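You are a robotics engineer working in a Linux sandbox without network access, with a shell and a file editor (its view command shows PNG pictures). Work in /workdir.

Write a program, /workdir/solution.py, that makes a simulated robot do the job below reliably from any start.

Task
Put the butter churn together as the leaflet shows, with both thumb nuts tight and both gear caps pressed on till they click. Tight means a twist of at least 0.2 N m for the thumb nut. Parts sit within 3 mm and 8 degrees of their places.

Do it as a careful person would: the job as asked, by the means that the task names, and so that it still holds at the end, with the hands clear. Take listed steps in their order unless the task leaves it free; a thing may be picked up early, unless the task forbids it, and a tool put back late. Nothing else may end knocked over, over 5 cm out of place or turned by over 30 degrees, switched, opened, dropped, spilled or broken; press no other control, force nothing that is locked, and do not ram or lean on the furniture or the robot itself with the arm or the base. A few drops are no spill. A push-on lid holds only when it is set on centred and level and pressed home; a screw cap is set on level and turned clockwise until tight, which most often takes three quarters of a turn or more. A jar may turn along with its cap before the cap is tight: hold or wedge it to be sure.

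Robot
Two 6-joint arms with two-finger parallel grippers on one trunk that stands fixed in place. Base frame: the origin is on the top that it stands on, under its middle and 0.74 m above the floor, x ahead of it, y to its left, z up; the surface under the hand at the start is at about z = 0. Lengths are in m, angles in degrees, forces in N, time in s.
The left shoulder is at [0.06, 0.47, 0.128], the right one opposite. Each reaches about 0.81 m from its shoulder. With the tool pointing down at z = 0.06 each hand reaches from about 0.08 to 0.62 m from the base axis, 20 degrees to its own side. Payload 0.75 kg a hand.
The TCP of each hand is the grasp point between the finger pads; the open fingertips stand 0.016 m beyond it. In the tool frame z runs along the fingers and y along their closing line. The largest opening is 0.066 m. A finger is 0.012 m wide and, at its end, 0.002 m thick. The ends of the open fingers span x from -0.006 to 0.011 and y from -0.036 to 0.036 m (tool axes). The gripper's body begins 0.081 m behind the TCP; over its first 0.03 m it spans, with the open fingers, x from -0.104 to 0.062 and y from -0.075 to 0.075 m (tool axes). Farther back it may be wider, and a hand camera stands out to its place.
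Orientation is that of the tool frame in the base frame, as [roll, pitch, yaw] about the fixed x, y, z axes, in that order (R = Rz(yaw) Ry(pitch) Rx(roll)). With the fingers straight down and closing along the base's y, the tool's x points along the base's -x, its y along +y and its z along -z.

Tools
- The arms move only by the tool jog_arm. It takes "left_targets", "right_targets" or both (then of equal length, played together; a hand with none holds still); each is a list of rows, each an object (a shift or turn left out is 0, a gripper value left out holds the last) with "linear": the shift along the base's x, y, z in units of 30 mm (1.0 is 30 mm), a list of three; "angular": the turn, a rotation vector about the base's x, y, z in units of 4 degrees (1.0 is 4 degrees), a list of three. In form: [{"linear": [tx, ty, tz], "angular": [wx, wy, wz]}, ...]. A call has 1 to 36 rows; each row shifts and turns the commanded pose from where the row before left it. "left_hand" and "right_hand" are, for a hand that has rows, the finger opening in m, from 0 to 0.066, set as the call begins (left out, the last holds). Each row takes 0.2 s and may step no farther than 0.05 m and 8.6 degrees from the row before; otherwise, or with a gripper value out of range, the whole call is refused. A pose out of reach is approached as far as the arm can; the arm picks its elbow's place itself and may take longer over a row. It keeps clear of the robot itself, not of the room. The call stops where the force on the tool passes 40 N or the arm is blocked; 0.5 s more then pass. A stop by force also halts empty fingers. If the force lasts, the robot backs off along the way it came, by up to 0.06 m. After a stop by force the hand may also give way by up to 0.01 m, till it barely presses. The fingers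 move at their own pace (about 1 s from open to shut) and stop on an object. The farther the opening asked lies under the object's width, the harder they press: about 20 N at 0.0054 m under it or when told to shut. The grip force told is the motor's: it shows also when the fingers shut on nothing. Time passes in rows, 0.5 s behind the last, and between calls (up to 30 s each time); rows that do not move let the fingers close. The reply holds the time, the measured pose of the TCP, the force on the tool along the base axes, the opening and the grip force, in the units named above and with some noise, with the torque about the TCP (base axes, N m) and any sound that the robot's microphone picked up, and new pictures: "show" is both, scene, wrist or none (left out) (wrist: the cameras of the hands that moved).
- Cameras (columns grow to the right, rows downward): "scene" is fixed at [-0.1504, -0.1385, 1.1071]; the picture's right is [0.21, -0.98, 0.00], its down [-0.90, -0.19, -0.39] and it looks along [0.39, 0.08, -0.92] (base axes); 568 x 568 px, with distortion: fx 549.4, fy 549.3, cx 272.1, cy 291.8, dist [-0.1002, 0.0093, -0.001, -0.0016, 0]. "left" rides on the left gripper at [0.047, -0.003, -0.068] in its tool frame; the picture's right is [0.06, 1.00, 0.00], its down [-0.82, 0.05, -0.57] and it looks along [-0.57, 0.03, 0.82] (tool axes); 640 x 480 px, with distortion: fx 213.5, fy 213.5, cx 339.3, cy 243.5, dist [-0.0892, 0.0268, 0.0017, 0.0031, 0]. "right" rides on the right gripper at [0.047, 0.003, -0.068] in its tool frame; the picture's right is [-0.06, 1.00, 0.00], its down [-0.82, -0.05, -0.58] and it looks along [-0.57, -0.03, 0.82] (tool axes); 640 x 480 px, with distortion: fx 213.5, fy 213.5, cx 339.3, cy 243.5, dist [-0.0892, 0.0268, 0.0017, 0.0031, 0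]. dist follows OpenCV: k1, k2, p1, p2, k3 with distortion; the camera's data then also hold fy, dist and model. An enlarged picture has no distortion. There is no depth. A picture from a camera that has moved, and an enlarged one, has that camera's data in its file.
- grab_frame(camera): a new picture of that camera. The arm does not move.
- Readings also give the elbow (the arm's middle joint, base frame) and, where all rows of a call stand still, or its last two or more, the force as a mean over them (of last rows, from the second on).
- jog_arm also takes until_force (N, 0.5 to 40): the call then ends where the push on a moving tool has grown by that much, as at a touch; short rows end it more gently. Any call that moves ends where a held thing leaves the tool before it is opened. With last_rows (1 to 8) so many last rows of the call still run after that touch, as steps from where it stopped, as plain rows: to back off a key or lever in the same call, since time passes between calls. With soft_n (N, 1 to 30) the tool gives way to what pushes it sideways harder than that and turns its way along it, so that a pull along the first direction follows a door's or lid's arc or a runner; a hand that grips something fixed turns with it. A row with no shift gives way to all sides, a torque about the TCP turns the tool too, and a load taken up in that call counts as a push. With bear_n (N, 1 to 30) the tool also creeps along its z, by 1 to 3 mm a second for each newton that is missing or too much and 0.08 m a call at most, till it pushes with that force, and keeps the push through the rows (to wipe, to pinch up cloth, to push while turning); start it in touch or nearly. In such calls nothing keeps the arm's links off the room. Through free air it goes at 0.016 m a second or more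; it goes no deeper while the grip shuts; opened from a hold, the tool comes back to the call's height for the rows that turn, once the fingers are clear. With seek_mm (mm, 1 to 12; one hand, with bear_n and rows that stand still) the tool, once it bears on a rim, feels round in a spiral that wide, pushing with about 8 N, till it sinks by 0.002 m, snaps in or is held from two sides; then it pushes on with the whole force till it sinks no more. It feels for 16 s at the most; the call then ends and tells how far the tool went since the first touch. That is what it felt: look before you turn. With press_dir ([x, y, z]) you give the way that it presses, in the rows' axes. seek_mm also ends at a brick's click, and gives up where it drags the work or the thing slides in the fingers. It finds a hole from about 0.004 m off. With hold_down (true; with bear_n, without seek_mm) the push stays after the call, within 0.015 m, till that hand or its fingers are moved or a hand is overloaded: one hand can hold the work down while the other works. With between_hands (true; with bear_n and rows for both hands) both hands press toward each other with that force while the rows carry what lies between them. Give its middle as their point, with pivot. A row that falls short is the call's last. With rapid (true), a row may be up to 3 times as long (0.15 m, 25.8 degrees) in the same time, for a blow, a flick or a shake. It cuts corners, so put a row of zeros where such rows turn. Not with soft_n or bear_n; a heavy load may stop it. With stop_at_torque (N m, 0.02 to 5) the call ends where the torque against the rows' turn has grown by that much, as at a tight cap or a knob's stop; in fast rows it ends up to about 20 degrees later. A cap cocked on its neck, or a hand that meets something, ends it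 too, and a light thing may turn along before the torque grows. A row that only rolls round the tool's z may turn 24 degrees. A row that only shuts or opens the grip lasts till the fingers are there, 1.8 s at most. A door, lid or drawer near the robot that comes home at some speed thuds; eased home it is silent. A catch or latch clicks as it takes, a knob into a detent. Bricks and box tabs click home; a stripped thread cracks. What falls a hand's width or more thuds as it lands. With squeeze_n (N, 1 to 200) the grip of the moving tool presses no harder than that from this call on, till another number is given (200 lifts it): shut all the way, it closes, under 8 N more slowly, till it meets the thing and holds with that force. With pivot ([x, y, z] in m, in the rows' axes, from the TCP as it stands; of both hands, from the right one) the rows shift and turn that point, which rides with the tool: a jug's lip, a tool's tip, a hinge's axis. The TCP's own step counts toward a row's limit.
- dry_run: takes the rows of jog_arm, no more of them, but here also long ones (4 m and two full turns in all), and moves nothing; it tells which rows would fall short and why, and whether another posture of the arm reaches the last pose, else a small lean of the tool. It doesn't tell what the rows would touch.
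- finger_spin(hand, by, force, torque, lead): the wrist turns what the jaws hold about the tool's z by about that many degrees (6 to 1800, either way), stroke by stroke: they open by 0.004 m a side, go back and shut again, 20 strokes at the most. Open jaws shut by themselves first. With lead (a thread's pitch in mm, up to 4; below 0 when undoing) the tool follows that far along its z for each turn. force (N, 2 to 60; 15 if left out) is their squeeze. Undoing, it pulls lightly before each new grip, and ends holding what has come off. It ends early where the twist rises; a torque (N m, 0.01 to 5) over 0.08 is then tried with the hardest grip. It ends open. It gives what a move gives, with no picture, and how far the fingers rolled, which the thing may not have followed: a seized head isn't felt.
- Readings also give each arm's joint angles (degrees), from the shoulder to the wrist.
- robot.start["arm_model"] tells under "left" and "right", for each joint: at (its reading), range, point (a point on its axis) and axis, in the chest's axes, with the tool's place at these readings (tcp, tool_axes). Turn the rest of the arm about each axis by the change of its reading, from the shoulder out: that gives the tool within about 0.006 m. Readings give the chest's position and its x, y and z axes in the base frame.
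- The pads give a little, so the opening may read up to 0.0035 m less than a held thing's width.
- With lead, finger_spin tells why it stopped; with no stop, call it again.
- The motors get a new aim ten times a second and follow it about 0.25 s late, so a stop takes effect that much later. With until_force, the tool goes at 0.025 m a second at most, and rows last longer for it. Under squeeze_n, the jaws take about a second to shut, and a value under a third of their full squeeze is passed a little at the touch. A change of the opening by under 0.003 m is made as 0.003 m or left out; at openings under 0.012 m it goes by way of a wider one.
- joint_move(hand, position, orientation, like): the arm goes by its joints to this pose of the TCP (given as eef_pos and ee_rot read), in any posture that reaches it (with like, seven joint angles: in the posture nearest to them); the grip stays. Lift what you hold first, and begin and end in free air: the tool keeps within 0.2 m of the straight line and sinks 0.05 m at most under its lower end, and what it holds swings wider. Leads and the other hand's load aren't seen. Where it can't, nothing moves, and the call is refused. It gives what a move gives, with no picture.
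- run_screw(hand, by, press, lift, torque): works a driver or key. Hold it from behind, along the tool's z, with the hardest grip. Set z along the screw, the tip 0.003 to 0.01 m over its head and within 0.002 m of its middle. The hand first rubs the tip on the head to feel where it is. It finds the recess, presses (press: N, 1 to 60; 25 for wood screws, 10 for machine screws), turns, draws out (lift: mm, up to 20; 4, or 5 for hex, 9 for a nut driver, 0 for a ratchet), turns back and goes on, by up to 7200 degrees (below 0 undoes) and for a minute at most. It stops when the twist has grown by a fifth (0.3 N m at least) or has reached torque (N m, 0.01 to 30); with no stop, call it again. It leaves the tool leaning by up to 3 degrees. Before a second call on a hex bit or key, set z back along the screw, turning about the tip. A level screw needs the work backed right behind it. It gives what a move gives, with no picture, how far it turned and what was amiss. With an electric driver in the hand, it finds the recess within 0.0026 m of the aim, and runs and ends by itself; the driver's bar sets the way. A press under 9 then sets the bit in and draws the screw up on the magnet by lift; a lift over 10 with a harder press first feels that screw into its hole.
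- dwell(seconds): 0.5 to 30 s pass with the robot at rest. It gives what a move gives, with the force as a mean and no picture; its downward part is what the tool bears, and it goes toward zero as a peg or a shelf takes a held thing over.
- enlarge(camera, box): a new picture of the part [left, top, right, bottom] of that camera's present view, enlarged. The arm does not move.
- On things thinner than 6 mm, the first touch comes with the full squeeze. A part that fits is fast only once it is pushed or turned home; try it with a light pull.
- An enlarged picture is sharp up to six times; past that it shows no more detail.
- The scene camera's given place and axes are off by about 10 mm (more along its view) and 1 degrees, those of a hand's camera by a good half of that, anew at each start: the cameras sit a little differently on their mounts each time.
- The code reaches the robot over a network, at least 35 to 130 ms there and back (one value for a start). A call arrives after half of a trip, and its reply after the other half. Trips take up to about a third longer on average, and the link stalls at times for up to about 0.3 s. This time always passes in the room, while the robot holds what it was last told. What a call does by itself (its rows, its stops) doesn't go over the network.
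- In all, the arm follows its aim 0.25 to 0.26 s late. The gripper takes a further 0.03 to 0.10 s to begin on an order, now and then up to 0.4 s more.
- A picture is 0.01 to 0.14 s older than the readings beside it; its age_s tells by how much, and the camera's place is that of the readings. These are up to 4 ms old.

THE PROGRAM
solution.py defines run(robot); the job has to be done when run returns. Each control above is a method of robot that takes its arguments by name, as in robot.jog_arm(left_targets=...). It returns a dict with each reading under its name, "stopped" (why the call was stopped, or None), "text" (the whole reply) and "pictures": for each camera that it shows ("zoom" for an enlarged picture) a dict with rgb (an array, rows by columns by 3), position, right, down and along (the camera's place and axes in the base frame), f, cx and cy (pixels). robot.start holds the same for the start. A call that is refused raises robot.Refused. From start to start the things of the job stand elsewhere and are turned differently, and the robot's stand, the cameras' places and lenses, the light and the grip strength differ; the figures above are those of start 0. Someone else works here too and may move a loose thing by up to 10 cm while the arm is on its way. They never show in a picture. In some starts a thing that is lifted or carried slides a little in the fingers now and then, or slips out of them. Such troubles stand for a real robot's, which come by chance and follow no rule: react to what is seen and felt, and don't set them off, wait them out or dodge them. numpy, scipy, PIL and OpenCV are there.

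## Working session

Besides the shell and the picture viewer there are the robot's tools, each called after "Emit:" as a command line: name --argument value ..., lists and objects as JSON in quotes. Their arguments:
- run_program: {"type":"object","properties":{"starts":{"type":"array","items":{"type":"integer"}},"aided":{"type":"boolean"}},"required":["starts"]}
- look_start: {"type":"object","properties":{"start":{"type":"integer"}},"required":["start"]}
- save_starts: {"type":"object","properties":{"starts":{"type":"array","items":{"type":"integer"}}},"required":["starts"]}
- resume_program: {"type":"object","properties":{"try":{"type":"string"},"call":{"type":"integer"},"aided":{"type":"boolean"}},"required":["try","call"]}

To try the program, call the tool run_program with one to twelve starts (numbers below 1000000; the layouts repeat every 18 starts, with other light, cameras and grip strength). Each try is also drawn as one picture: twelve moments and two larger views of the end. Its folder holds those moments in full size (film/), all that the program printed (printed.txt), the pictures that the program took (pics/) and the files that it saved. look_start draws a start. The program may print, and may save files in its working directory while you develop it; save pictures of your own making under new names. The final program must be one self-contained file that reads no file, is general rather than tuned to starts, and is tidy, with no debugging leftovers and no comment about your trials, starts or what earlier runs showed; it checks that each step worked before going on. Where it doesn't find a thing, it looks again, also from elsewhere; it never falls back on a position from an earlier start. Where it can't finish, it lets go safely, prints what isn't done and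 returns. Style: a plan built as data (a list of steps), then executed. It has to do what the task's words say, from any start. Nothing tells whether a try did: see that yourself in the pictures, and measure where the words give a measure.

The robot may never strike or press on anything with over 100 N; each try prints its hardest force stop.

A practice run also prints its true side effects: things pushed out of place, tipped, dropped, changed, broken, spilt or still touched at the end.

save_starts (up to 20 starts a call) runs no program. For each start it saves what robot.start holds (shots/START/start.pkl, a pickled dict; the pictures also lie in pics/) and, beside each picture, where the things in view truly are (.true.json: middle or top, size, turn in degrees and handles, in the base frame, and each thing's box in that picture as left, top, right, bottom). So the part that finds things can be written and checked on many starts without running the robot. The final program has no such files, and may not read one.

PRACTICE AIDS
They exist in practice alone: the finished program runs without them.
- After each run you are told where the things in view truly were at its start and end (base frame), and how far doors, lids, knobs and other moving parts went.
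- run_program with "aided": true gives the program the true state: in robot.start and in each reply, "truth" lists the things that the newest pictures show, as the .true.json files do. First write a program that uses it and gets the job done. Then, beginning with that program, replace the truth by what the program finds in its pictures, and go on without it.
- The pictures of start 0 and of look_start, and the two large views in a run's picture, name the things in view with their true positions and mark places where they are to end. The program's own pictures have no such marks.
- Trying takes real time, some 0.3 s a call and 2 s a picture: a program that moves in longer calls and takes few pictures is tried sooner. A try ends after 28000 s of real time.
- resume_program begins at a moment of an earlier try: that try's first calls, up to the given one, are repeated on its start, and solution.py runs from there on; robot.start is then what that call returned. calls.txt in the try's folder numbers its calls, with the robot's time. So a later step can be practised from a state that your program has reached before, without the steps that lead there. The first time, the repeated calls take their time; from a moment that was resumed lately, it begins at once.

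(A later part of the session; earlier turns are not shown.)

```bash
cd /workdir; wc -l src/* dev/* tools/*; cat src/00_head.py src/10_shape.py src/20_view.py
```

```text
   102 src/00_head.py
   184 src/10_shape.py
   211 src/20_view.py
   163 src/30_parts.py
   206 src/40_arm.py
   109 src/50_calibrate.py
   118 src/60_scene.py
   149 src/70_measure.py
   198 src/72_search.py
   117 src/75_ways.py
    82 src/80_hands.py
    97 src/90_job.py
    58 dev/base0.py
    30 dev/common.py
    52 dev/e1.py
    56 dev/e2.py
    53 dev/e3.py
    19 dev/e4.py
    18 dev/e5.py
    17 dev/e6.py
    38 dev/e7.py
    21 dev/e8.py
    53 dev/harness.py
    25 dev/watch.py
    24 tools/b1.py
     5 tools/build.py
    45 tools/bundle.py
    25 tools/det.py
     4 tools/ed.py
    33 tools/fake.py
    16 tools/lib.py
    32 tools/models0.py
     9 tools/mont.py
    24 tools/plans.py
    17 tools/plot.py
     7 tools/raw.py
    29 tools/replay.py
    22 tools/surv.py
  2468 total
"""Assembles the butter churn as its leaflet shows.

Lengths are in mm and poses are 4 x 4 matrices. Every part has an edge model that is fitted to
enlarged pictures of the hand cameras: where it lies, how it sits in the fingers and whether it
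has gone home. The job itself is the list PLAN at the end of the file.
"""
from copy import copy
from dataclasses import dataclass, field
from functools import lru_cache
from itertools import combinations, islice, product

import cv2
import numpy as np
from scipy.spatial import ConvexHull
from scipy.spatial.transform import Rotation

cv2.setNumThreads(1)


class Setback(Exception):
    """Something did not go as planned, and the step has to be begun anew."""


class Lost(Setback):
    """A thing is not where it was thought to be, so the table has to be searched again."""


# ---------------------------------------------------------------- poses

X, Y, Z = np.eye(3)


def unit(v):
    v = np.asarray(v, float)
    return v / np.maximum(np.linalg.norm(v, axis=-1, keepdims=True), 1e-12)


def rotation(vector):
    """The rotation matrix of a rotation vector in radians."""
    return cv2.Rodrigues(np.asarray(vector, float))[0]


def rotation_vector(matrix):
    return Rotation.from_matrix(matrix[:3, :3]).as_rotvec()


def pose(position=(0, 0, 0), axes=None):
    result = np.eye(4)
    result[:3, 3] = position
    if axes is not None:
        result[:3, :3] = axes[:3, :3]
    return result


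def shift(x=0.0, y=0.0, z=0.0):
    return pose((x, y, z))


def turn(axis, degrees):
    return pose(axes=rotation(unit(axis) * np.radians(degrees)))


def inverse(frame):
    return pose(-frame[:3, :3].T @ frame[:3, 3], frame[:3, :3].T)


def apply(frame, points):
    return np.asarray(points, float) @ frame[:3, :3].T + frame[:3, 3]


def moved(frame, step):
    """The frame after a step (shift, rotation vector) in its own axes."""
    return frame @ pose(step[:3], rotation(step[3:]))


def difference(frame, other):
    """The step in the frame's own axes that leads to the other frame."""
    relative = inverse(frame) @ other
    return np.r_[relative[:3, 3], rotation_vector(relative)]


def angle_between(a, b):
    return np.degrees(np.arccos(np.clip(unit(a) @ unit(b), -1, 1)))


def swing(a, b):
    """The smallest turn that takes direction a to direction b."""
    axis = np.cross(a, b)
    return turn(axis if np.linalg.norm(axis) > 1e-9 else X, angle_between(a, b))


def heading(frame):
    return np.degrees(np.arctan2(frame[1, 0] - frame[0, 1], frame[0, 0] + frame[1, 1]))


def wrapped(degrees, period=360.0):
    return (degrees + period / 2) % period - period / 2


def polar(radius, degrees):
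    angle = np.radians(degrees)
    return np.stack(np.broadcast_arrays(radius * np.cos(angle), radius * np.sin(angle)), -1)


# ---------------------------------------------------------------- edge models

class Shape:
    """A rigid thing: sample points on its edges, and the solids that may hide them.

    An edge sample holds the centre of its rounding, its tangent, the normals of its two faces,
    the radius of the rounding and a weight. A sample on a round flank has no face normals; the
    sign of its radius tells which of the two outlines it stands for.
    """

    def __init__(self, spacing):
        self.spacing = spacing
        self.edges = np.zeros((0, 14))
        self.tubes = []
        self.prisms = []

    def _add(self, points, tangents, first, second, radius, weight):
        points, tangents, first, second = np.broadcast_arrays(points, tangents, first, second)
        centres = points - radius * (first + second) / (1 + np.sum(first * second, 1))[:, None]
        rest = np.tile([radius, weight], (len(points), 1))
        if weight > 0:
            self.edges = np.vstack([self.edges, np.hstack([centres, tangents, first, second, rest])])

    def _stations(self, length, least=1):
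        count = max(least, int(round(length / self.spacing)))
        return (np.arange(count)[:, None] + 0.5) / count

    def turned(self, outer, inner=(), at=(0, 0), weight=1.0, solid=True):
        """A body of revolution from the bottom up: rows of radius, height[, rounding[, weight]]."""
        outer, inner = ([tuple(row) + (0.0, 1.0)[len(row) - 2:] for row in rows] for rows in (outer, inner))
        core = inner[::-1] or [(0, outer[-1][1], 0, 0), (0, outer[0][1], 0, 0)]
        profile = np.array(outer + core, float)
        sides = np.roll(profile[:, :2], -1, 0) - profile[:, :2]
        normals = unit(sides[:, ::-1] * [1, -1])
        centre = np.r_[at, 0.0]
        for i, (radius, height, rounding, share) in enumerate(profile):
            around = 360 * self._stations(2 * np.pi * radius, 16)[:, 0]
            out = np.c_[polar(1, around), 0 * around]
            first, second = (out * n[0] + Z * n[1] for n in (normals[i - 1], normals[i]))
            self._add(centre + radius * out + height * Z, np.cross(Z, out), first, second, rounding, share * weight)
        for (r0, z0, *_), (r1, z1, *_) in zip(outer, outer[1:]):
            if z1 - z0 > 2.5 and abs(r1 - r0) < 0.2 * (z1 - z0):
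                along = 0.1 + 0.8 * self._stations(z1 - z0, 2)
                for radius in (r0 + r1) / 2 * np.array([1, -1]):
                    self._add(centre + (z0 + along * (z1 - z0)) * Z, Z, 0 * Z, 0 * Z, radius, weight)
        levels = np.unique(profile[:, 1]) if solid else []
        for z0, z1 in zip(levels, levels[1:]):
            ends = [z0 + 1e-6, z1 - 1e-6]
            outside, bore = (np.interp(ends, *np.array(rows)[:, 1::-1].T) for rows in (outer, core[::-1]))
            self.tubes.append((*at, z0, z1, outside.min(), bore.max()))
        return self

    def prism(self, loops, z0, z1, rounding=0.0, weight=1.0, upright=True, foot=0.5, gap=()):
        """Outlines drawn up from z0 to z1: the outer one counter-clockwise, holes clockwise. A gap
        is a hole without edges of its own."""
        walls = [np.c_[gap, np.roll(gap, -1, 0) - gap]] if len(gap) else []
        for loop in loops:
            start = np.c_[loop, np.zeros(len(loop))]
            sides = np.roll(start, -1, 0) - start
            normals = unit(np.cross(sides, Z))
            walls.append(np.c_[start[:, :2], sides[:, :2]])
            for i, (corner, side, normal) in enumerate(zip(start, sides, normals)):
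                length = np.linalg.norm(side)
                along = corner + side * (0.5 + (self._stations(length) - 0.5) * (1 - 2 * rounding / length))
                self._add(along + z1 * Z, unit(side), normal, Z, rounding, weight)
                self._add(along + z0 * Z, unit(side), normal, -Z, rounding, weight * foot)
                if upright and np.cross(normals[i - 1], normal)[2] > 0.5:
                    heights = z0 + (0.1 + 0.8 * self._stations(z1 - z0)) * (z1 - z0)
                    self._add(corner + heights * Z, Z, normals[i - 1], normal, rounding, weight)
        self.prisms.append((np.vstack(walls), z0, z1, rounding))
        return self

    def wire(self, corners):
        """A line of edges that always shows as an outline."""
        for start, end in zip(np.array(corners[:-1], float), np.array(corners[1:], float)):
            along = 0.05 + 0.9 * self._stations(np.linalg.norm(end - start))
            self._add(start + along * (end - start), unit(end - start), 0 * Z, 0 * Z, 1e-6, 1.0)
        return self

    def joined(self, other, place=np.eye(4), weight=1.0):
        """This shape together with another that stands upright at the given place."""
        both = Shape(self.spacing)
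        edges = other.edges.copy()
        edges[:, :12] = (edges[:, :12].reshape(-1, 3) @ place[:3, :3].T).reshape(-1, 12)
        edges[:, :3] += place[:3, 3]
        edges[:, 13] *= weight
        flat, (dx, dy, dz) = place[:2, :2], place[:3, 3]
        both.edges = np.vstack([self.edges, edges[edges[:, 13] > 0]])
        both.tubes = self.tubes + [(*(flat @ [x, y] + [dx, dy]), z0 + dz, z1 + dz, radius, bore)
                                   for x, y, z0, z1, radius, bore in other.tubes]
        both.prisms = self.prisms + [(np.c_[w[:, :2] @ flat.T + [dx, dy], w[:, 2:] @ flat.T], z0 + dz, z1 + dz, r)
                                     for w, z0, z1, r in other.prisms]
        return both

    def balls(self):
        """Points with radii that stand for the thing when it is an obstacle."""
        slim = self.edges[np.abs(self.edges[:, 12]) < 14]
        _, chosen = np.unique(np.round(slim[:, :3] / 3), axis=0, return_index=True)
        return np.c_[slim[chosen, :3], np.abs(slim[chosen, 12])]

    def hides(self, points, eye):
        """Which of the points lie behind or in a solid, seen from the eye (own frame)."""
        hidden = np.zeros(len(points), bool)
        rays = eye - points
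        climb = np.where(np.abs(rays[:, 2]) < 1e-6, 1e-6, rays[:, 2])

        def within(z0, z1):
            ends = np.clip(np.sort((np.array([[z0], [z1]]) - points[:, 2]) / climb, 0), 0, 1)
            which = np.flatnonzero((ends[1] > ends[0]) & ~hidden)
            first, last = (points[which, :2] + end[which, None] * rays[which, :2] for end in ends)
            return which, first, last - first

        for x, y, z0, z1, radius, bore in self.tubes:
            which, start, run = within(z0, z1)
            start = start - [x, y]
            share = np.clip(-np.sum(start * run, 1) / (np.sum(run * run, 1) + 1e-12), 0, 1)
            nearest = np.linalg.norm(start + share[:, None] * run, axis=1)
            farthest = np.maximum(np.linalg.norm(start, axis=1), np.linalg.norm(start + run, axis=1))
            hidden[which] = (nearest < radius) & (farthest > bore)
        for walls, z0, z1, _ in self.prisms:
            which, start, run = within(z0, z1)
            run = run + 1e-6
            dx, dy = walls[:, 0] - start[:, :1], walls[:, 1] - start[:, 1:]
            across = run[:, :1] * walls[:, 3] - run[:, 1:] * walls[:, 2] + 1e-15
            on_ray = (dx * walls[:, 3] - dy * walls[:, 2]) / across
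            on_wall = (dx * run[:, 1:] - dy * run[:, :1]) / across
            crossing = (on_wall >= 0) & (on_wall < 1) & (on_ray > 0)
            hidden[which] = (crossing & (on_ray < 1)).any(1) | (crossing.sum(1) % 2 == 1)
        return hidden

    def outline(self, eye):
        """The edges that show from the eye: points, tangents, outward normals, weights, and
        whether each is a silhouette."""
        centre, tangent, first, second = (self.edges[:, i:i + 3] for i in (0, 3, 6, 9))
        radius, weight = self.edges[:, 12:].T
        sight = unit(centre - eye)
        side = unit(np.cross(tangent, sight))
        middle = first + second
        flank = ~middle.any(1)
        facing = np.c_[np.sum(first * sight, 1), np.sum(second * sight, 1)] < 0
        contour = flank | (facing[:, 0] != facing[:, 1])
        side *= np.where(flank, np.sign(radius), np.sign(np.sum(side * middle, 1)))[:, None]
        outward = np.where(contour[:, None], side, unit(middle))
        points = centre + np.abs(radius)[:, None] * outward
        weight = weight * np.where(contour, 1.0, np.where(radius > 0.45, 0.15, 0.6))
        shown = np.flatnonzero((flank | facing.any(1)) & (np.abs(np.sum(tangent * sight, 1)) < 0.98))
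        clear = points + outward * np.where(flank, 0.2, 0.2 + 0.45 * radius)[:, None]
        shown = shown[~self.hides(clear[shown], eye)]
        return points[shown], tangent[shown], outward[shown], weight[shown], contour[shown]


def rectangle(length, width):
    return np.array([[1, -1], [1, 1], [-1, 1], [-1, -1]]) * [length / 2, width / 2]


def toothed(count, tooth):
    """The outline of a gear; a half tooth is given from the root up as radius and half width."""
    radius, half = np.array(tooth, float).T
    spread = np.degrees(np.arcsin(half / radius))
    angles = np.arange(count)[:, None] * 360 / count + np.r_[-spread, spread[::-1]]
    return polar(np.r_[radius, radius[::-1]], angles).reshape(-1, 2)


class Hull:
    """The convex solid round some points."""

    def __init__(self, corners):
        self.corners = np.array(list(corners), float)
        self.planes = np.unique(ConvexHull(self.corners).equations.round(6), axis=0)

    def depths(self, points):
        return points @ self.planes[:, :3].T + self.planes[:, 3]

    def distance(self, points):
        return self.depths(points).max(1)

    def hides(self, points, eye):
        here, there = self.depths(points) - 0.4, self.depths(eye) - 0.4
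        crossing = here / (here - there + 1e-12)
        enters = np.where(here > 0, np.where(there > 0, 2, crossing), 0).max(1)
        leaves = np.where(there > 0, np.where(here > 0, -1, crossing), 1).min(1)
        return enters < leaves


# ---------------------------------------------------------------- pictures and fitting

class View:
    """One picture with its lens; `frame` is the camera's pose."""

    def __init__(self, picture, frame=None):
        self.rgb = picture["rgb"]
        self.height, self.width = self.rgb.shape[:2]
        self.focal = np.array([picture["f"], picture.get("fy", picture["f"])])
        self.centre = np.array([picture["cx"], picture["cy"]])
        self.distortion = np.array(picture.get("dist", np.zeros(5)), float)
        axes = np.c_[picture["right"], picture["down"], picture["along"]]
        self.frame = frame if frame is not None else pose(
            np.array(picture["position"]) * 1000, Rotation.from_matrix(axes).as_matrix())
        self.free = np.ones((self.height, self.width), np.uint8)
        self.screens = []
        self.blurs = {}

    def showing(self, image):
        """The same view with another image."""
        other = copy(self)
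        other.rgb, other.blurs = image, {}
        return other

    def cover(self, hulls, frame):
        """Marks what those solids hide."""
        for hull in hulls:
            corners = apply(frame, hull.corners)
            points = (corners[:, None] + np.linspace(0, 1, 12)[:, None, None, None] * (corners - corners[:, None])).reshape(-1, 3)
            pixels = self.project(points[unit(points - self.eye) @ self.frame[:3, 2] > 0.35])
            outline = cv2.convexHull(np.clip(pixels, -3000, 3000).astype(np.int32))
            cv2.fillConvexPoly(self.free, outline, 0)
            cv2.polylines(self.free, [outline], True, 0, 5)

    @property
    def eye(self):
        return self.frame[:3, 3]

    def blurred(self, sigma):
        if sigma not in self.blurs:
            self.blurs[sigma] = cv2.GaussianBlur(self.rgb.astype(np.float32), (0, 0), sigma)
        return self.blurs[sigma]

    def project(self, points):
        local = (np.asarray(points, float) - self.eye) @ self.frame[:3, :3]
        x, y = np.moveaxis(local[..., :2] / np.maximum(local[..., 2:], 1e-3), -1, 0)
        if self.distortion.any():
            k1, k2, p1, p2, k3 = self.distortion
            square = np.minimum(x * x + y * y, 8.0)
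            gain = 1 + square * (k1 + square * (k2 + square * k3))
            x, y = (x * gain + 2 * p1 * x * y + p2 * (square + 2 * x * x),
                    y * gain + 2 * p2 * x * y + p1 * (square + 2 * y * y))
        return np.stack([x, y], -1) * self.focal + self.centre

    def rays(self, pixels):
        flat = ((np.asarray(pixels, float) - self.centre) / self.focal).reshape(-1, 1, 2)
        if self.distortion.any():
            flat = cv2.undistortPointsIter(flat, np.eye(3), self.distortion, None, None, (3, 30, 1e-7))
        return unit(np.c_[flat[:, 0], np.ones(len(flat))]) @ self.frame[:3, :3].T

    def on_level(self, pixel, height):
        ray = self.rays(pixel)[0]
        return self.eye + ray * (height - self.eye[2]) / ray[2]

    def shows(self, points):
        pixels = self.project(points).round()
        inside = np.all((pixels > 3) & (pixels < np.array([self.width, self.height]) - 4), -1)
        inside &= unit(points - self.eye) @ self.frame[:3, 2] > 0.4
        columns, rows = (pixels * inside[:, None]).astype(int).T
        return inside & (self.free[rows, columns] > 0)

    def colours(self, pixels, sigma=1.0):
        grid = np.asarray(pixels, np.float32)
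        found = cv2.remap(self.blurred(sigma), grid.reshape(len(grid), -1, 2), None, cv2.INTER_LINEAR,
                          borderMode=cv2.BORDER_REPLICATE)
        return found.reshape(grid.shape[:-1] + (3,))

    def scale(self, point):
        """Pixels for each mm at that point."""
        ray = unit(point - self.eye)
        return np.linalg.norm(self.project(point + unit(np.cross(ray, self.frame[:3, 1]))) - self.project(point))


class Trace:
    """The model's edges in one view, and the picture's edges that lie beside them."""

    def __init__(self, view, shape, place, screens=(), limit=500):
        self.view = view
        points, tangents, outward, weight, contour = shape.outline(apply(inverse(place), view.eye))
        world = apply(place, points)
        keep = np.flatnonzero(view.shows(world))
        for screen, frame in (*view.screens, *screens):
            back = inverse(frame)
            keep = keep[~screen.hides(apply(back, world[keep]), apply(back, view.eye))]
        if len(keep) > limit:
            keep = keep[np.linspace(0, len(keep) - 1, limit).astype(int)]
        self.points, self.weight, self.contour = points[keep], weight[keep], contour[keep]
        self.pixels = view.project(world[keep])
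        self.along = unit(view.project(apply(place, self.points + 0.1 * tangents[keep])) - self.pixels)
        self.normals = self.along[:, ::-1] * [1, -1]
        out = view.project(apply(place, self.points + 0.1 * outward[keep])) - self.pixels
        self.normals *= np.where(np.sum(out * self.normals, 1) < 0, -1, 1)[:, None]
        self.offsets = self.strength = None

    def search(self, reach):
        """Finds the steps in colour across each edge, up to `reach` pixels to both sides."""
        pitch = max(1, int(reach / 7))
        stations = np.arange(-int(reach / pitch) - 2, int(reach / pitch) + 3) * pitch
        line = self.pixels[:, None] + stations[:, None] * self.normals[:, None]
        sigma = 0.8 * min(pitch, 3)
        profile = sum(self.view.colours(line + k * pitch * self.along[:, None], sigma) for k in (-1.5, 0, 1.5)) / 3
        slope = np.linalg.norm(profile[:, 2:] - profile[:, :-2], axis=2)
        before, here, after = slope[:, :-2], slope[:, 1:-1], slope[:, 2:]
        peak = (here > before) & (here >= after)
        self.offsets = stations[2:-2] + pitch * peak * (after - before) / (2 * (2 * here - before - after) + 1e-6)
        contrast = here / (np.linalg.norm(profile[:, 2:-2], axis=2) + 40)
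        self.strength = peak * contrast ** 2 / (contrast ** 2 + 0.05 ** 2) * (0.75 + 0.25 * np.minimum(contrast / 0.3, 1))
        return self

    def pulls(self, place, width):
        """For each sample: how far the picture's edge lies off it, and how surely."""
        drift = np.sum((self.view.project(apply(place, self.points)) - self.pixels) * self.normals, 1)
        gaps = self.offsets - drift[:, None]
        votes = self.strength * np.exp(-0.5 * (gaps / width) ** 2)
        total = votes.sum(1)
        return np.sum(votes * gaps, 1) / (total + 1e-9), total / (total + 0.15), votes.max(1)

    def jacobian(self, place):
        base = self.view.project(apply(place, self.points))
        slopes = np.stack([np.sum((self.view.project(apply(place, self.points + 0.01 * axis)) - base)
                                  * self.normals, 1) * 100 for axis in (X, Y, Z)], 1)
        return np.c_[slopes, np.cross(self.points, slopes)]


@dataclass
class Fit:
    place: np.ndarray
    score: float
    count: float
    information: np.ndarray


def firmness(across, along, tilt, spin):
    """The information matrix of a guess that is good to so many mm and degrees (own axes)."""
    return np.diag(np.r_[across, across, along, np.radians([tilt, tilt, spin])] ** -2.0)


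def fit(views, shape, place, prior, reaches=(14, 7, 4, 3), screens=(), anchor=None):
    """Moves the shape till its edges lie on those of the pictures."""
    anchor = place if anchor is None else anchor
    score, count, information = 0.0, 0.0, np.zeros((6, 6))
    for reach in reaches:
        traces = [Trace(view, shape, place, screens) for view in views]
        traces = [trace.search(reach) for trace in traces if len(trace.points)]
        if not traces:
            return Fit(place, 0.0, 0.0, np.zeros((6, 6)))
        slopes = np.vstack([trace.jacobian(place) for trace in traces])
        weight = np.concatenate([trace.weight for trace in traces])
        for width in reach * np.array([0.5, 0.45, 0.4, 0.35, 0.3]):
            gaps, trust, best = np.hstack([trace.pulls(place, width) for trace in traces])
            weighted = slopes.T * weight * trust / (4 * width ** 2)
            information = weighted @ slopes
            step = np.linalg.solve(information + prior, weighted @ gaps + prior @ difference(place, anchor))
            place = moved(place, step)
        count = weight.sum()
        score = weight @ best / count
    return Fit(place, score, count, information)


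def slide(view, shape, place, reach, screens=(), keep=1):
    """Tries the shape at all shifts across the line of sight, up to `reach` mm; gives the best
    places, each with its score."""
    trace = Trace(view, shape, place, screens, limit=160)
    if len(trace.points) < 8:
        return []
    middle = apply(place, trace.points.mean(0))
    scale = view.scale(middle)
    pitch = int(np.clip(round(np.ptp(trace.pixels, axis=0).max() / 60), 1, 4))
    span = int(min(reach * scale, 250) / pitch) + 1
    layers = edge_layers(view, pitch, span)
    total = np.zeros((2 * span + 1, 2 * span + 1), np.float32)
    kinds = np.round(np.arctan2(trace.normals[:, 1], trace.normals[:, 0]) / np.pi * len(layers)).astype(int)
    for (u, v), kind, weight in zip(np.round(trace.pixels / pitch).astype(int), kinds, trace.weight):
        total += weight * layers[kind % len(layers)][v:v + 2 * span + 1, u:u + 2 * span + 1]
    total /= trace.weight.sum()
    rows, columns = np.nonzero(total == cv2.dilate(total, np.ones((7, 7))))
    found = []
    for i in np.argsort(-total[rows, columns])[:keep]:
        ray = view.rays(view.project(middle) + (np.array([columns[i], rows[i]]) - span) * pitch)[0]
        offset = view.eye + ray * np.linalg.norm(middle - view.eye) - middle
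        found.append((float(total[rows[i], columns[i]]), pose(offset) @ place))
    return found


def edge_layers(view, pitch, border):
    """For eight directions: how clearly the thinned picture has an edge across it nearby."""
    if ("layers", pitch) not in view.blurs:
        image = view.blurred(0.8 * pitch)[::pitch, ::pitch]
        level = np.linalg.norm(image, axis=2) + 40
        du, dv = (cv2.Sobel(image, cv2.CV_32F, *order, scale=0.25) for order in ((1, 0), (0, 1)))
        uu, vv, uv = (np.sum(a * b, 2) / level ** 2 for a, b in ((du, du), (dv, dv), (du, dv)))
        power = uu + vv
        clarity = power / (power + 0.06 ** 2)
        layers = []
        for c, s in polar(1, np.arange(8) * 22.5).astype(np.float32):
            layer = clarity * ((c * c * uu + 2 * c * s * uv + s * s * vv) / (power + 1e-9)) ** 4
            layers.append(cv2.GaussianBlur(layer, (0, 0), 0.8) - 0.5 * cv2.blur(layer, (15, 15)))
        view.blurs["layers", pitch] = layers
    return [np.pad(layer, border + 1)[1:, 1:] for layer in view.blurs["layers", pitch]]
```

```bash
cd /workdir; cat src/30_parts.py src/40_arm.py
```

```text
# ---------------------------------------------------------------- the gripper and the things

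FINGER_EDGE = [(15.19, 14.67, -14), (9.15, 1.49, 16), (9.15, -0.08, 16), (-0.85, -0.08, 16), (-11.43, 2.89, -14)]
FINGER = [(16, (-0.85, 9.15), (-0.08, 1.49)), (-14, (-11.43, 15.19), (2.89, 14.67)), (-36, (-20, 20), (5, 25)),
          (-50, (-28, 30), (6, 29)), (-78, (-28, 30), (6, 29))]
GRIPPER_BODY = [Hull([*product((-24, 24), (-77, 77), [-76]), *product((-35, 35), (-77, 77), [-100, -114])]),
                Hull(product((24, 64), (-13, 13), (-100, -68))),
                Hull(product((-118, -35), (-24, 24), (-148, -99))),
                Hull(product((-38, 38), (-38, 38), (-225, -112)))]
ARM_LINK = Hull(product((-20, 320), (-35, 35), (-35, 35)))


def finger_points(points, opening):
    return [(np.array(points) + Y * opening / 2) * [1, side, 1] for side in (1, -1)]


@lru_cache(maxsize=None)
def fingers(opening):
    levels = [list(product(xs, ys, [z])) for z, xs, ys in FINGER]
    return [Hull(points) for part in (levels[:3], levels[2:]) for points in finger_points(sum(part, []), opening)]


def finger_edges(opening):
    left, right = finger_points(FINGER_EDGE, opening)
    return Shape(1.0).wire(left).wire(right)


BOARD_HEIGHT = 12.0
BOARD_SIZES = {"dasher board": (260, 240), "lid board": (260, 280)}
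BOARDS = {name: Shape(5).prism([rectangle(*size)], 0, BOARD_HEIGHT, 2) for name, size in BOARD_SIZES.items()}
HOLDER, HOLDER_FLOOR = (-85, 75), 16.0
HOLDER_SHAPE = Shape(3).turned([(16, BOARD_HEIGHT), (16, 36)], [(5, HOLDER_FLOOR), (5, 36)], at=HOLDER)

PLATE_SIZE, PLATE_TOP, BEARING_TOP, JAR_TOP, STUD_TOP, POST_SPAN = (200, 140), 17.5, 46.0, 120.0, 145.0, 78.0
LID_THICKNESS, AXLE, BOSS_TOP = 6.7, (0, 55), 15.2


def stand_shape():
    bearing = Shape(1.5).turned([(12, 24, 0, 0.3), (12, BEARING_TOP, 0.5)], [(4.8, 24), (4.8, BEARING_TOP - 2.6), (7.4, BEARING_TOP)])
    post = Shape(2).turned([(9, PLATE_TOP), (9, 22), (5.4, 22), (5.4, JAR_TOP - 1), (2.8, JAR_TOP - 1), (2.8, STUD_TOP, 0.8)])
    jar = Shape(5).turned([(59.8, PLATE_TOP), (59.8, JAR_TOP)], [(56.7, 22), (56.7, JAR_TOP)], solid=False)
    return (Shape(5).prism([rectangle(*PLATE_SIZE)], 0, PLATE_TOP, 2.5).joined(bearing, weight=2).joined(jar, weight=0.4)
            .joined(post, shift(POST_SPAN)).joined(post, shift(-POST_SPAN)))


def shaft_shape():
    return (Shape(1.5).turned([(4, 0, 1.5), (4, 20), (10.5, 20), (10.5, 24)]).prism([rectangle(7.9, 7.9)], 24, 85)
            .turned([(4, 85), (4, 108.6, 0.5)]).prism([rectangle(5.3, 5.3)], 108.6, 122).turned([(2.2, 122), (2.2, 130, 1.5)]))


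def paddle_shape():
    shape = Shape(2.5).prism([polar(12.1, np.arange(24) * 15), rectangle(8.7, 8.7)[::-1]], 0, 22)
    for quarter in range(4):
        shape = shape.joined(Shape(2.5).prism([rectangle(38, 7) + [27, 0]], 0, 22, 1), turn(Z, 90 * quarter))
    return shape


def spacer_shape():
    return Shape(1.5).turned([(11.4, 0, 0, 0), (12, 0.6), (12, 13.4), (11.4, 14, 0, 0.3)], [(6.2, 0), (6.2, 13), (7.2, 14)])


def lid_shape():
    top = LID_THICKNESS
    shape = Shape(3).turned([(63, 0), (63, top, 0.7)], [(8.5, 0), (8.5, top - 0.8), (9.3, top)])
    for x in (POST_SPAN, -POST_SPAN):
        ear = Shape(2).turned([(13.5, 0), (13.5, top, 0.5)], [(3.7, 0), (3.7, top - 1), (4.7, top)], at=(x, 0))
        shape = shape.joined(ear.prism([rectangle(14, 23) + [x - np.sign(x) * 14, 0]], 0, top - 0.3))
    knob = Shape(2).turned([(10, top), (10, top + 8, 0, 0), (11, top + 8, 0, 0), (11, 29.5, 3)], at=(0, -40))
    axle = Shape(1).turned([(8, top), (8, BOSS_TOP), (4.9, BOSS_TOP), (4.9, 28, 1), (2.2, 28), (2.2, 36, 1)], at=AXLE)
    return shape.joined(knob).joined(axle)


def nut_shape():
    body, face = (polar(np.tile([radius, radius - 0.85], 24), np.arange(48) * 7.5) for radius in (13.6, 13.05))
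    return (Shape(1.5).prism([body], 4.2, 13.35, upright=False, weight=0.7, gap=rectangle(10, 10))
            .prism([face], 13.35, 14, upright=False, foot=0, gap=rectangle(10, 10))
            .turned([(8.5, 0, 0.5), (8.5, 4.2, 0, 0), (7.5, 4.2, 0, 0), (7.5, 14, 0, 0)], [(3.45, 0), (3.45, 13), (4.45, 14)]))


def bushing_shape():
    return Shape(1.5).turned([(8, 0, 0.5), (8, 8.5, 0, 0), (12.5, 8.5), (12.5, 15.5), (12, 16, 0, 0.3)],
                             [(4.3, 0), (4.3, 15.3), (5, 16)])


def wheel_shape():
    teeth = toothed(32, [(37.2, 1.97), (40, 1.66), (42.35, 0.65)])
    disc = Shape(2.5).prism([teeth, polar(5.3, -np.arange(24) * 15)], 0, 12, upright=False)
    handle = Shape(2).turned([(5.5, 12), (5.5, 17, 0, 0), (8.5, 20, 2), (9.1, 46, 4)], at=(27.5, 0))
    return handle.joined(disc, turn(Z, 360 / 64))


def gear_shape():
    teeth = toothed(12, [(12.2, 1.93), (15.08, 1.54), (17.27, 0.62)])
    return Shape(1.5).prism([teeth, rectangle(5.94, 5.94)[::-1]], 0, 12, upright=False)


def cap_shape():
    return Shape(1.0).turned([(8.35, 0, 0.5), (8.35, 11), (4.9, 14)])


@dataclass(eq=False)
class Kind:
    """A kind of part, with its origin under its middle.

    It fits the same after a turn by `period` degrees (0: any turn), its finest pattern repeats after
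    `ripple` degrees, and it may be found tipped by up to `tumble` degrees (90: both faces are alike).
    It is pinched at `grip`, where it is `width` wide, from one of the `azimuths`, with the point `pad`
    of the tool.
    """

    name: str
    shape: Shape
    hue: str = "wood"
    period: float = 0
    ripple: float = 0
    tumble: float = 180
    grip: tuple = (0, 0, 7)
    width: float = 0
    azimuths: tuple = tuple(range(0, 360, 15))
    pad: tuple = (3, 0, 13)
    holes: tuple = ((0, 0),)

    def __post_init__(self):
        self.balls = self.shape.balls()
        points = self.balls[:, :3]
        rims = self.shape.edges[self.shape.edges[:, 6:12].any(1)]
        self.height = np.max(rims[:, 2] + rims[:, 12])
        self.radius = np.linalg.norm(points[:, :2], axis=1).max()
        self.middle = self.height / 2 * Z
        self.size = np.hypot(self.radius, self.height / 2)
        directions = unit(list(product((-2, -1, 0, 1, 2), (-2, -1, 0, 1, 2), (-2, 0, 2))))
        farthest = np.argmax(points @ directions.T + self.balls[:, 3:], 0)
        self.hull = Hull(points[farthest] + self.balls[farthest, 3:] * directions)

    def turned(self, axes):
        """The part after that turn about its middle."""
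        return pose(self.middle) @ axes @ pose(-self.middle)

    def alike(self, place, reference):
        """Of the places that look the same as that one, the nearest to the reference."""
        if self.tumble == 90 and place[:3, 2] @ reference[:3, 2] < 0:
            place = place @ self.turned(turn(X, 180))
        spin, step = heading(inverse(place) @ reference), self.period or self.ripple
        return place @ turn(Z, step * round(spin / step) if step else spin)


STAND = Kind("stand", stand_shape(), period=180, ripple=180)
STAND.balls = np.vstack([STAND.balls, [(*polar(58.3, angle), z, 2) for angle in range(0, 360, 8) for z in (45, 70, 95)]])
SHAFT = Kind("shaft", shaft_shape(), period=90, ripple=90, grip=(0, 0, 102), width=8)
PADDLE = Kind("paddle", paddle_shape(), period=90, ripple=90, tumble=90, grip=(0, 0, 17), width=24.2, azimuths=(45, 135, 225, 315))
SPACER = Kind("spacer", spacer_shape(), "blue", tumble=90, width=24)
LID = Kind("lid", lid_shape(), "red", period=360, ripple=360, tumble=20, grip=(0, -40, 18), width=22,
           azimuths=(240, 255, 270, 285, 300), holes=((POST_SPAN, 0), (-POST_SPAN, 0)))
NUT = Kind("thumb nut", nut_shape(), "brass", ripple=15, grip=(0, 0, 6), width=26.5, pad=(0.5, 0, 13))
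BUSHING = Kind("bushing", bushing_shape(), "white", grip=(0, 0, 13), width=25)
WHEEL = Kind("crank wheel", wheel_shape(), "white", period=360, ripple=11.25, tumble=20, grip=(27.5, 0, 30), width=18,
             azimuths=tuple(range(-90, 105, 15)))
GEAR = Kind("small gear", gear_shape(), "brass", period=90, ripple=30, tumble=90, grip=(0, 0, 6.5), width=33.5,
            azimuths=tuple(range(15, 360, 30)))
CAP = Kind("gear cap", cap_shape(), "green", grip=(0, 0, 6.5), width=16.7)
LOOKALIKES = (NUT, GEAR, BUSHING)


# ---------------------------------------------------------------- arms

class Linkage:
    """An arm's geometry. Its six angles, in degrees, are waist, shoulder and elbow, then roll,
    pitch and spin of the wrist; all are zero when the arm points straight ahead."""

    TOOL = pose(axes=np.array([[0, 0, 1.0], [0, 1, 0], [-1, 0, 0]]))

    def __init__(self, model, chest_height):
        points = np.array(model["point"]) * 1000
        tcp = np.array(model["tcp"]) * 1000
        self.shoulder = points[1] + chest_height * Z
        self.upper, self.fore, self.hand = np.linalg.norm(np.diff([*points[[1, 3, 5]], tcp], axis=0), axis=1)
        start = self.angles(pose(tcp + chest_height * Z, np.array(model["tool_axes"]).T))
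        real = [0, 1, 3, 4, 5, 6]
        self.limits = np.array(model["range"])[real]
        self.limits[1:3] += (start - np.array(model["at"])[real])[1:3, None]

    def frames(self, angles):
        """The frames of upper arm, forearm and tool."""
        upper = pose(self.shoulder) @ turn(Z, angles[0]) @ turn(Y, angles[1])
        fore = upper @ shift(x=self.upper) @ turn(Y, angles[2]) @ turn(X, angles[3])
        wrist = fore @ shift(x=self.fore) @ turn(Y, angles[4]) @ turn(X, angles[5])
        return upper, fore, wrist @ shift(x=self.hand) @ self.TOOL

    def tool(self, angles):
        return self.frames(angles)[2]

    def angles(self, tool):
        x, y, z = tool[:3, 3] - self.hand * tool[:3, 2] - self.shoulder
        bend = np.arccos(np.clip((x * x + y * y + z * z - self.upper ** 2 - self.fore ** 2)
                                 / (2 * self.upper * self.fore), -1, 1))
        rise = np.arctan2(z, np.hypot(x, y)) + np.arctan2(self.fore * np.sin(bend), self.upper + self.fore * np.cos(bend))
        waist = np.arctan2(y, x)
        rest = (rotation(waist * Z) @ rotation((bend - rise) * Y)).T @ tool[:3, :3] @ self.TOOL[:3, :3].T
        return np.degrees([waist, -rise, bend, np.arctan2(rest[1, 0], -rest[2, 0]),
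                           np.arccos(np.clip(rest[0, 0], -1, 1)), np.arctan2(rest[0, 1], rest[0, 2])])

    def slack(self, angles):
        """How many degrees the arm is from a joint's end, from full stretch and from a straight wrist."""
        return min(np.min(angles - self.limits[:, 0]), np.min(self.limits[:, 1] - angles),
                   (angles[2] - 12) / 2, angles[4] - 12, 100 - abs(angles[3]))


class Arm:
    """One arm with its hand camera. Poses are true ones unless they are called readings."""

    def __init__(self, robot, name):
        self.robot, self.name = robot, name
        self.linkage = Linkage(robot.start["arm_model"][name], round(1000 * robot.start["chest position"][2]))
        self.offsets = np.zeros(6)
        self.flange = np.eye(4)
        self.lens = View(robot.start["pictures"][name])
        self.note(robot.start)
        self.mount = self.told_mount = inverse(self.reading) @ self.lens.frame
        self.jaws = self.opening
        self.load = None

    def note(self, reply):
        position, angles, force = (np.array(reply[f"{self.name}_{key}"]) for key in ("eef_pos", "ee_rot", "wrist_force"))
        self.reading = pose(1000 * position, Rotation.from_euler("xyz", angles, degrees=True).as_matrix())
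        self.force, self.twist = force, reply[f"{self.name}_wrist_torque"] @ self.reading[:3, 2]
        self.opening = 1000 * reply[f"{self.name}_opening"]
        self.reply = reply
        return reply

    def true(self, reading):
        return self.linkage.tool(self.linkage.angles(reading) + self.offsets) @ self.flange

    def angles(self, tool):
        """The angles that the motors read when the tool truly is at that pose."""
        return self.linkage.angles(tool @ inverse(self.flange)) - self.offsets

    def told(self, tool):
        return self.linkage.tool(self.angles(tool))

    @property
    def tool(self):
        return self.true(self.reading)

    def slack(self, tool):
        return self.linkage.slack(self.angles(tool))

    def reaches(self, tool):
        """Whether the arm can take that pose; close to its own base the robot is asked."""
        here, there = self.linkage.angles(self.reading), self.angles(tool)
        if self.linkage.slack(there) < 2 or there[2] < 132:
            return self.linkage.slack(there) >= 2
        stops = [self.linkage.tool(here + share * (there - here)) for share in np.linspace(0, 1, 7)]
        steps = [change(*pair) for pair in zip(stops, stops[1:])]
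        return "fall short" not in self.robot.dry_run(**{f"{self.name}_targets": as_rows(steps)})["text"]

    def raised(self, tool, height, inward=0.0):
        """That pose at least so high, and drawn toward the shoulder as asked or as reach demands."""
        home = (self.linkage.shoulder - tool[:3, 3]) * [1, 1, 0]
        inward = min(inward, max(np.linalg.norm(home) - 220, 0))
        for extra in range(0, 200, 10):
            result = pose(max(height - tool[2, 3], 0) * Z + (inward + extra) * unit(home)) @ tool
            if self.slack(result) > min(3, self.slack(tool) - 0.01):
                return result
        return tool

    def sweep(self, first, last):
        """Joint angles from first to last, in steps that a row can take."""
        shares = np.linspace(0, 1, 7)
        tools = [self.linkage.tool(first + share * (last - first)) for share in shares]
        count = int(6 * max(max(gap(a, b) / 36, np.degrees(np.linalg.norm(difference(a, b)[3:])) / 7.5)
                            for a, b in zip(tools, tools[1:]))) + 1
        return [first + (last - first) * (i + 1) / count for i in range(count)]

    def play(self, steps, jaws=None, **options):
        """Moves the command by the steps, one for each row: a shift and a rotation vector in base axes."""
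        if jaws is not None:
            self.jaws = float(np.clip(jaws, 0, 66))
            options[f"{self.name}_hand"] = self.jaws / 1000
        rows = as_rows(steps)
        for first in range(0, len(rows), 36):
            stopped = self.note(self.robot.jog_arm(**{f"{self.name}_targets": rows[first:first + 36]}, **options))["stopped"]
            if stopped and "left the tool" in stopped:
                raise Lost(f"a part slipped out of the {self.name} hand")
            if stopped and "stop_at_torque" not in options:
                raise Setback(f"the {self.name} arm was stopped: {stopped}")
        return self.reply

    def follow(self, readings, jaws=None, **options):
        return self.play([change(*pair) for pair in zip([self.reading] + readings, readings)], jaws, **options)

    def go(self, goal, stride=20.0, **options):
        """Moves straight toward the goal, by as much as the tool is short of it."""
        return self.follow(between(self.reading, self.told(goal), stride), **options)

    def nudge(self, way, twist=(0, 0, 0)):
        return self.play([np.r_[way, twist]])

    def roll(self, degrees, stride=12.0, **options):
        """Turns the hand about its own axis, clockwise as seen from the wrist."""
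        count = int(np.ceil(abs(degrees) / stride))
        return self.play([np.r_[0, 0, 0, self.reading[:3, 2] * np.radians(degrees / count)]] * count, **options)

    def hold(self, rows, **options):
        return self.play(np.zeros((rows, 6)), **options)

    def grip(self, jaws, **options):
        """Opens or shuts the fingers and waits for them."""
        return self.hold(2 + int(abs(jaws - self.opening) / 15), jaws=jaws, **options)

    def picture(self, around=None, radius=0.0):
        """A new picture, if asked enlarged to a ball round that point."""
        if around is None:
            picture = self.robot.grab_frame(camera=self.name)["pictures"][self.name]
        else:
            self.lens.frame = self.tool @ self.mount
            half = np.clip(radius * self.lens.scale(around), 40, 230) * np.array([4 / 3, 1])
            size = np.array([self.lens.width, self.lens.height])
            middle = np.clip(self.lens.project(around), half, size - half)
            box = np.r_[middle - half, middle + half].round().astype(int).tolist()
            picture = self.robot.enlarge(camera=self.name, box=box)["pictures"]["zoom"]
        view = View(picture)
        view.arm, view.reading = self, view.frame @ inverse(self.told_mount)
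        view.screens = self.screens(self.posed(view).tool)
        return view

    def screens(self, tool):
        """What rides with the hand and hides things from its camera."""
        load = [(self.load.kind.shape, tool @ self.load.grip)] if self.load else []
        return [(finger, tool) for finger in fingers(round(self.opening))] + load

    def foreseen(self, tool):
        """The camera's view from that pose, without a picture."""
        view = copy(self.lens)
        view.frame, view.screens = tool @ self.mount, self.screens(tool)
        return view

    def posed(self, view):
        view.tool = self.true(view.reading)
        view.frame = view.tool @ self.mount
        return view


def as_rows(steps):
    return [{"linear": (step[:3] / 30).tolist(), "angular": (np.degrees(step[3:]) / 4).tolist()} for step in np.array(steps)]


def gap(first, second):
    return np.linalg.norm(first[:3, 3] - second[:3, 3])


def change(start, end):
    """The shift and the rotation vector, in base axes, from one pose to another."""
    return np.r_[end[:3, 3] - start[:3, 3], rotation_vector(end[:3, :3] @ start[:3, :3].T)]


def between(start, end, stride):
    """Poses along the straight way, the end included."""
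    way, spin = np.split(change(start, end), 2)
    count = int(max(np.linalg.norm(way) / stride, np.degrees(np.linalg.norm(spin)) / 7)) + 1
    return [pose(start[:3, 3] + share * way, rotation(share * spin) @ start[:3, :3])
            for share in np.arange(1, count + 1) / count]


def upright(position, azimuth=0.0, lean=0.0):
    """A tool pose with the fingers down. The camera looks toward the azimuth; a lean tips the
    fingers that way too."""
    return pose(position) @ turn(Z, azimuth) @ turn(Y, 180 - lean)
```

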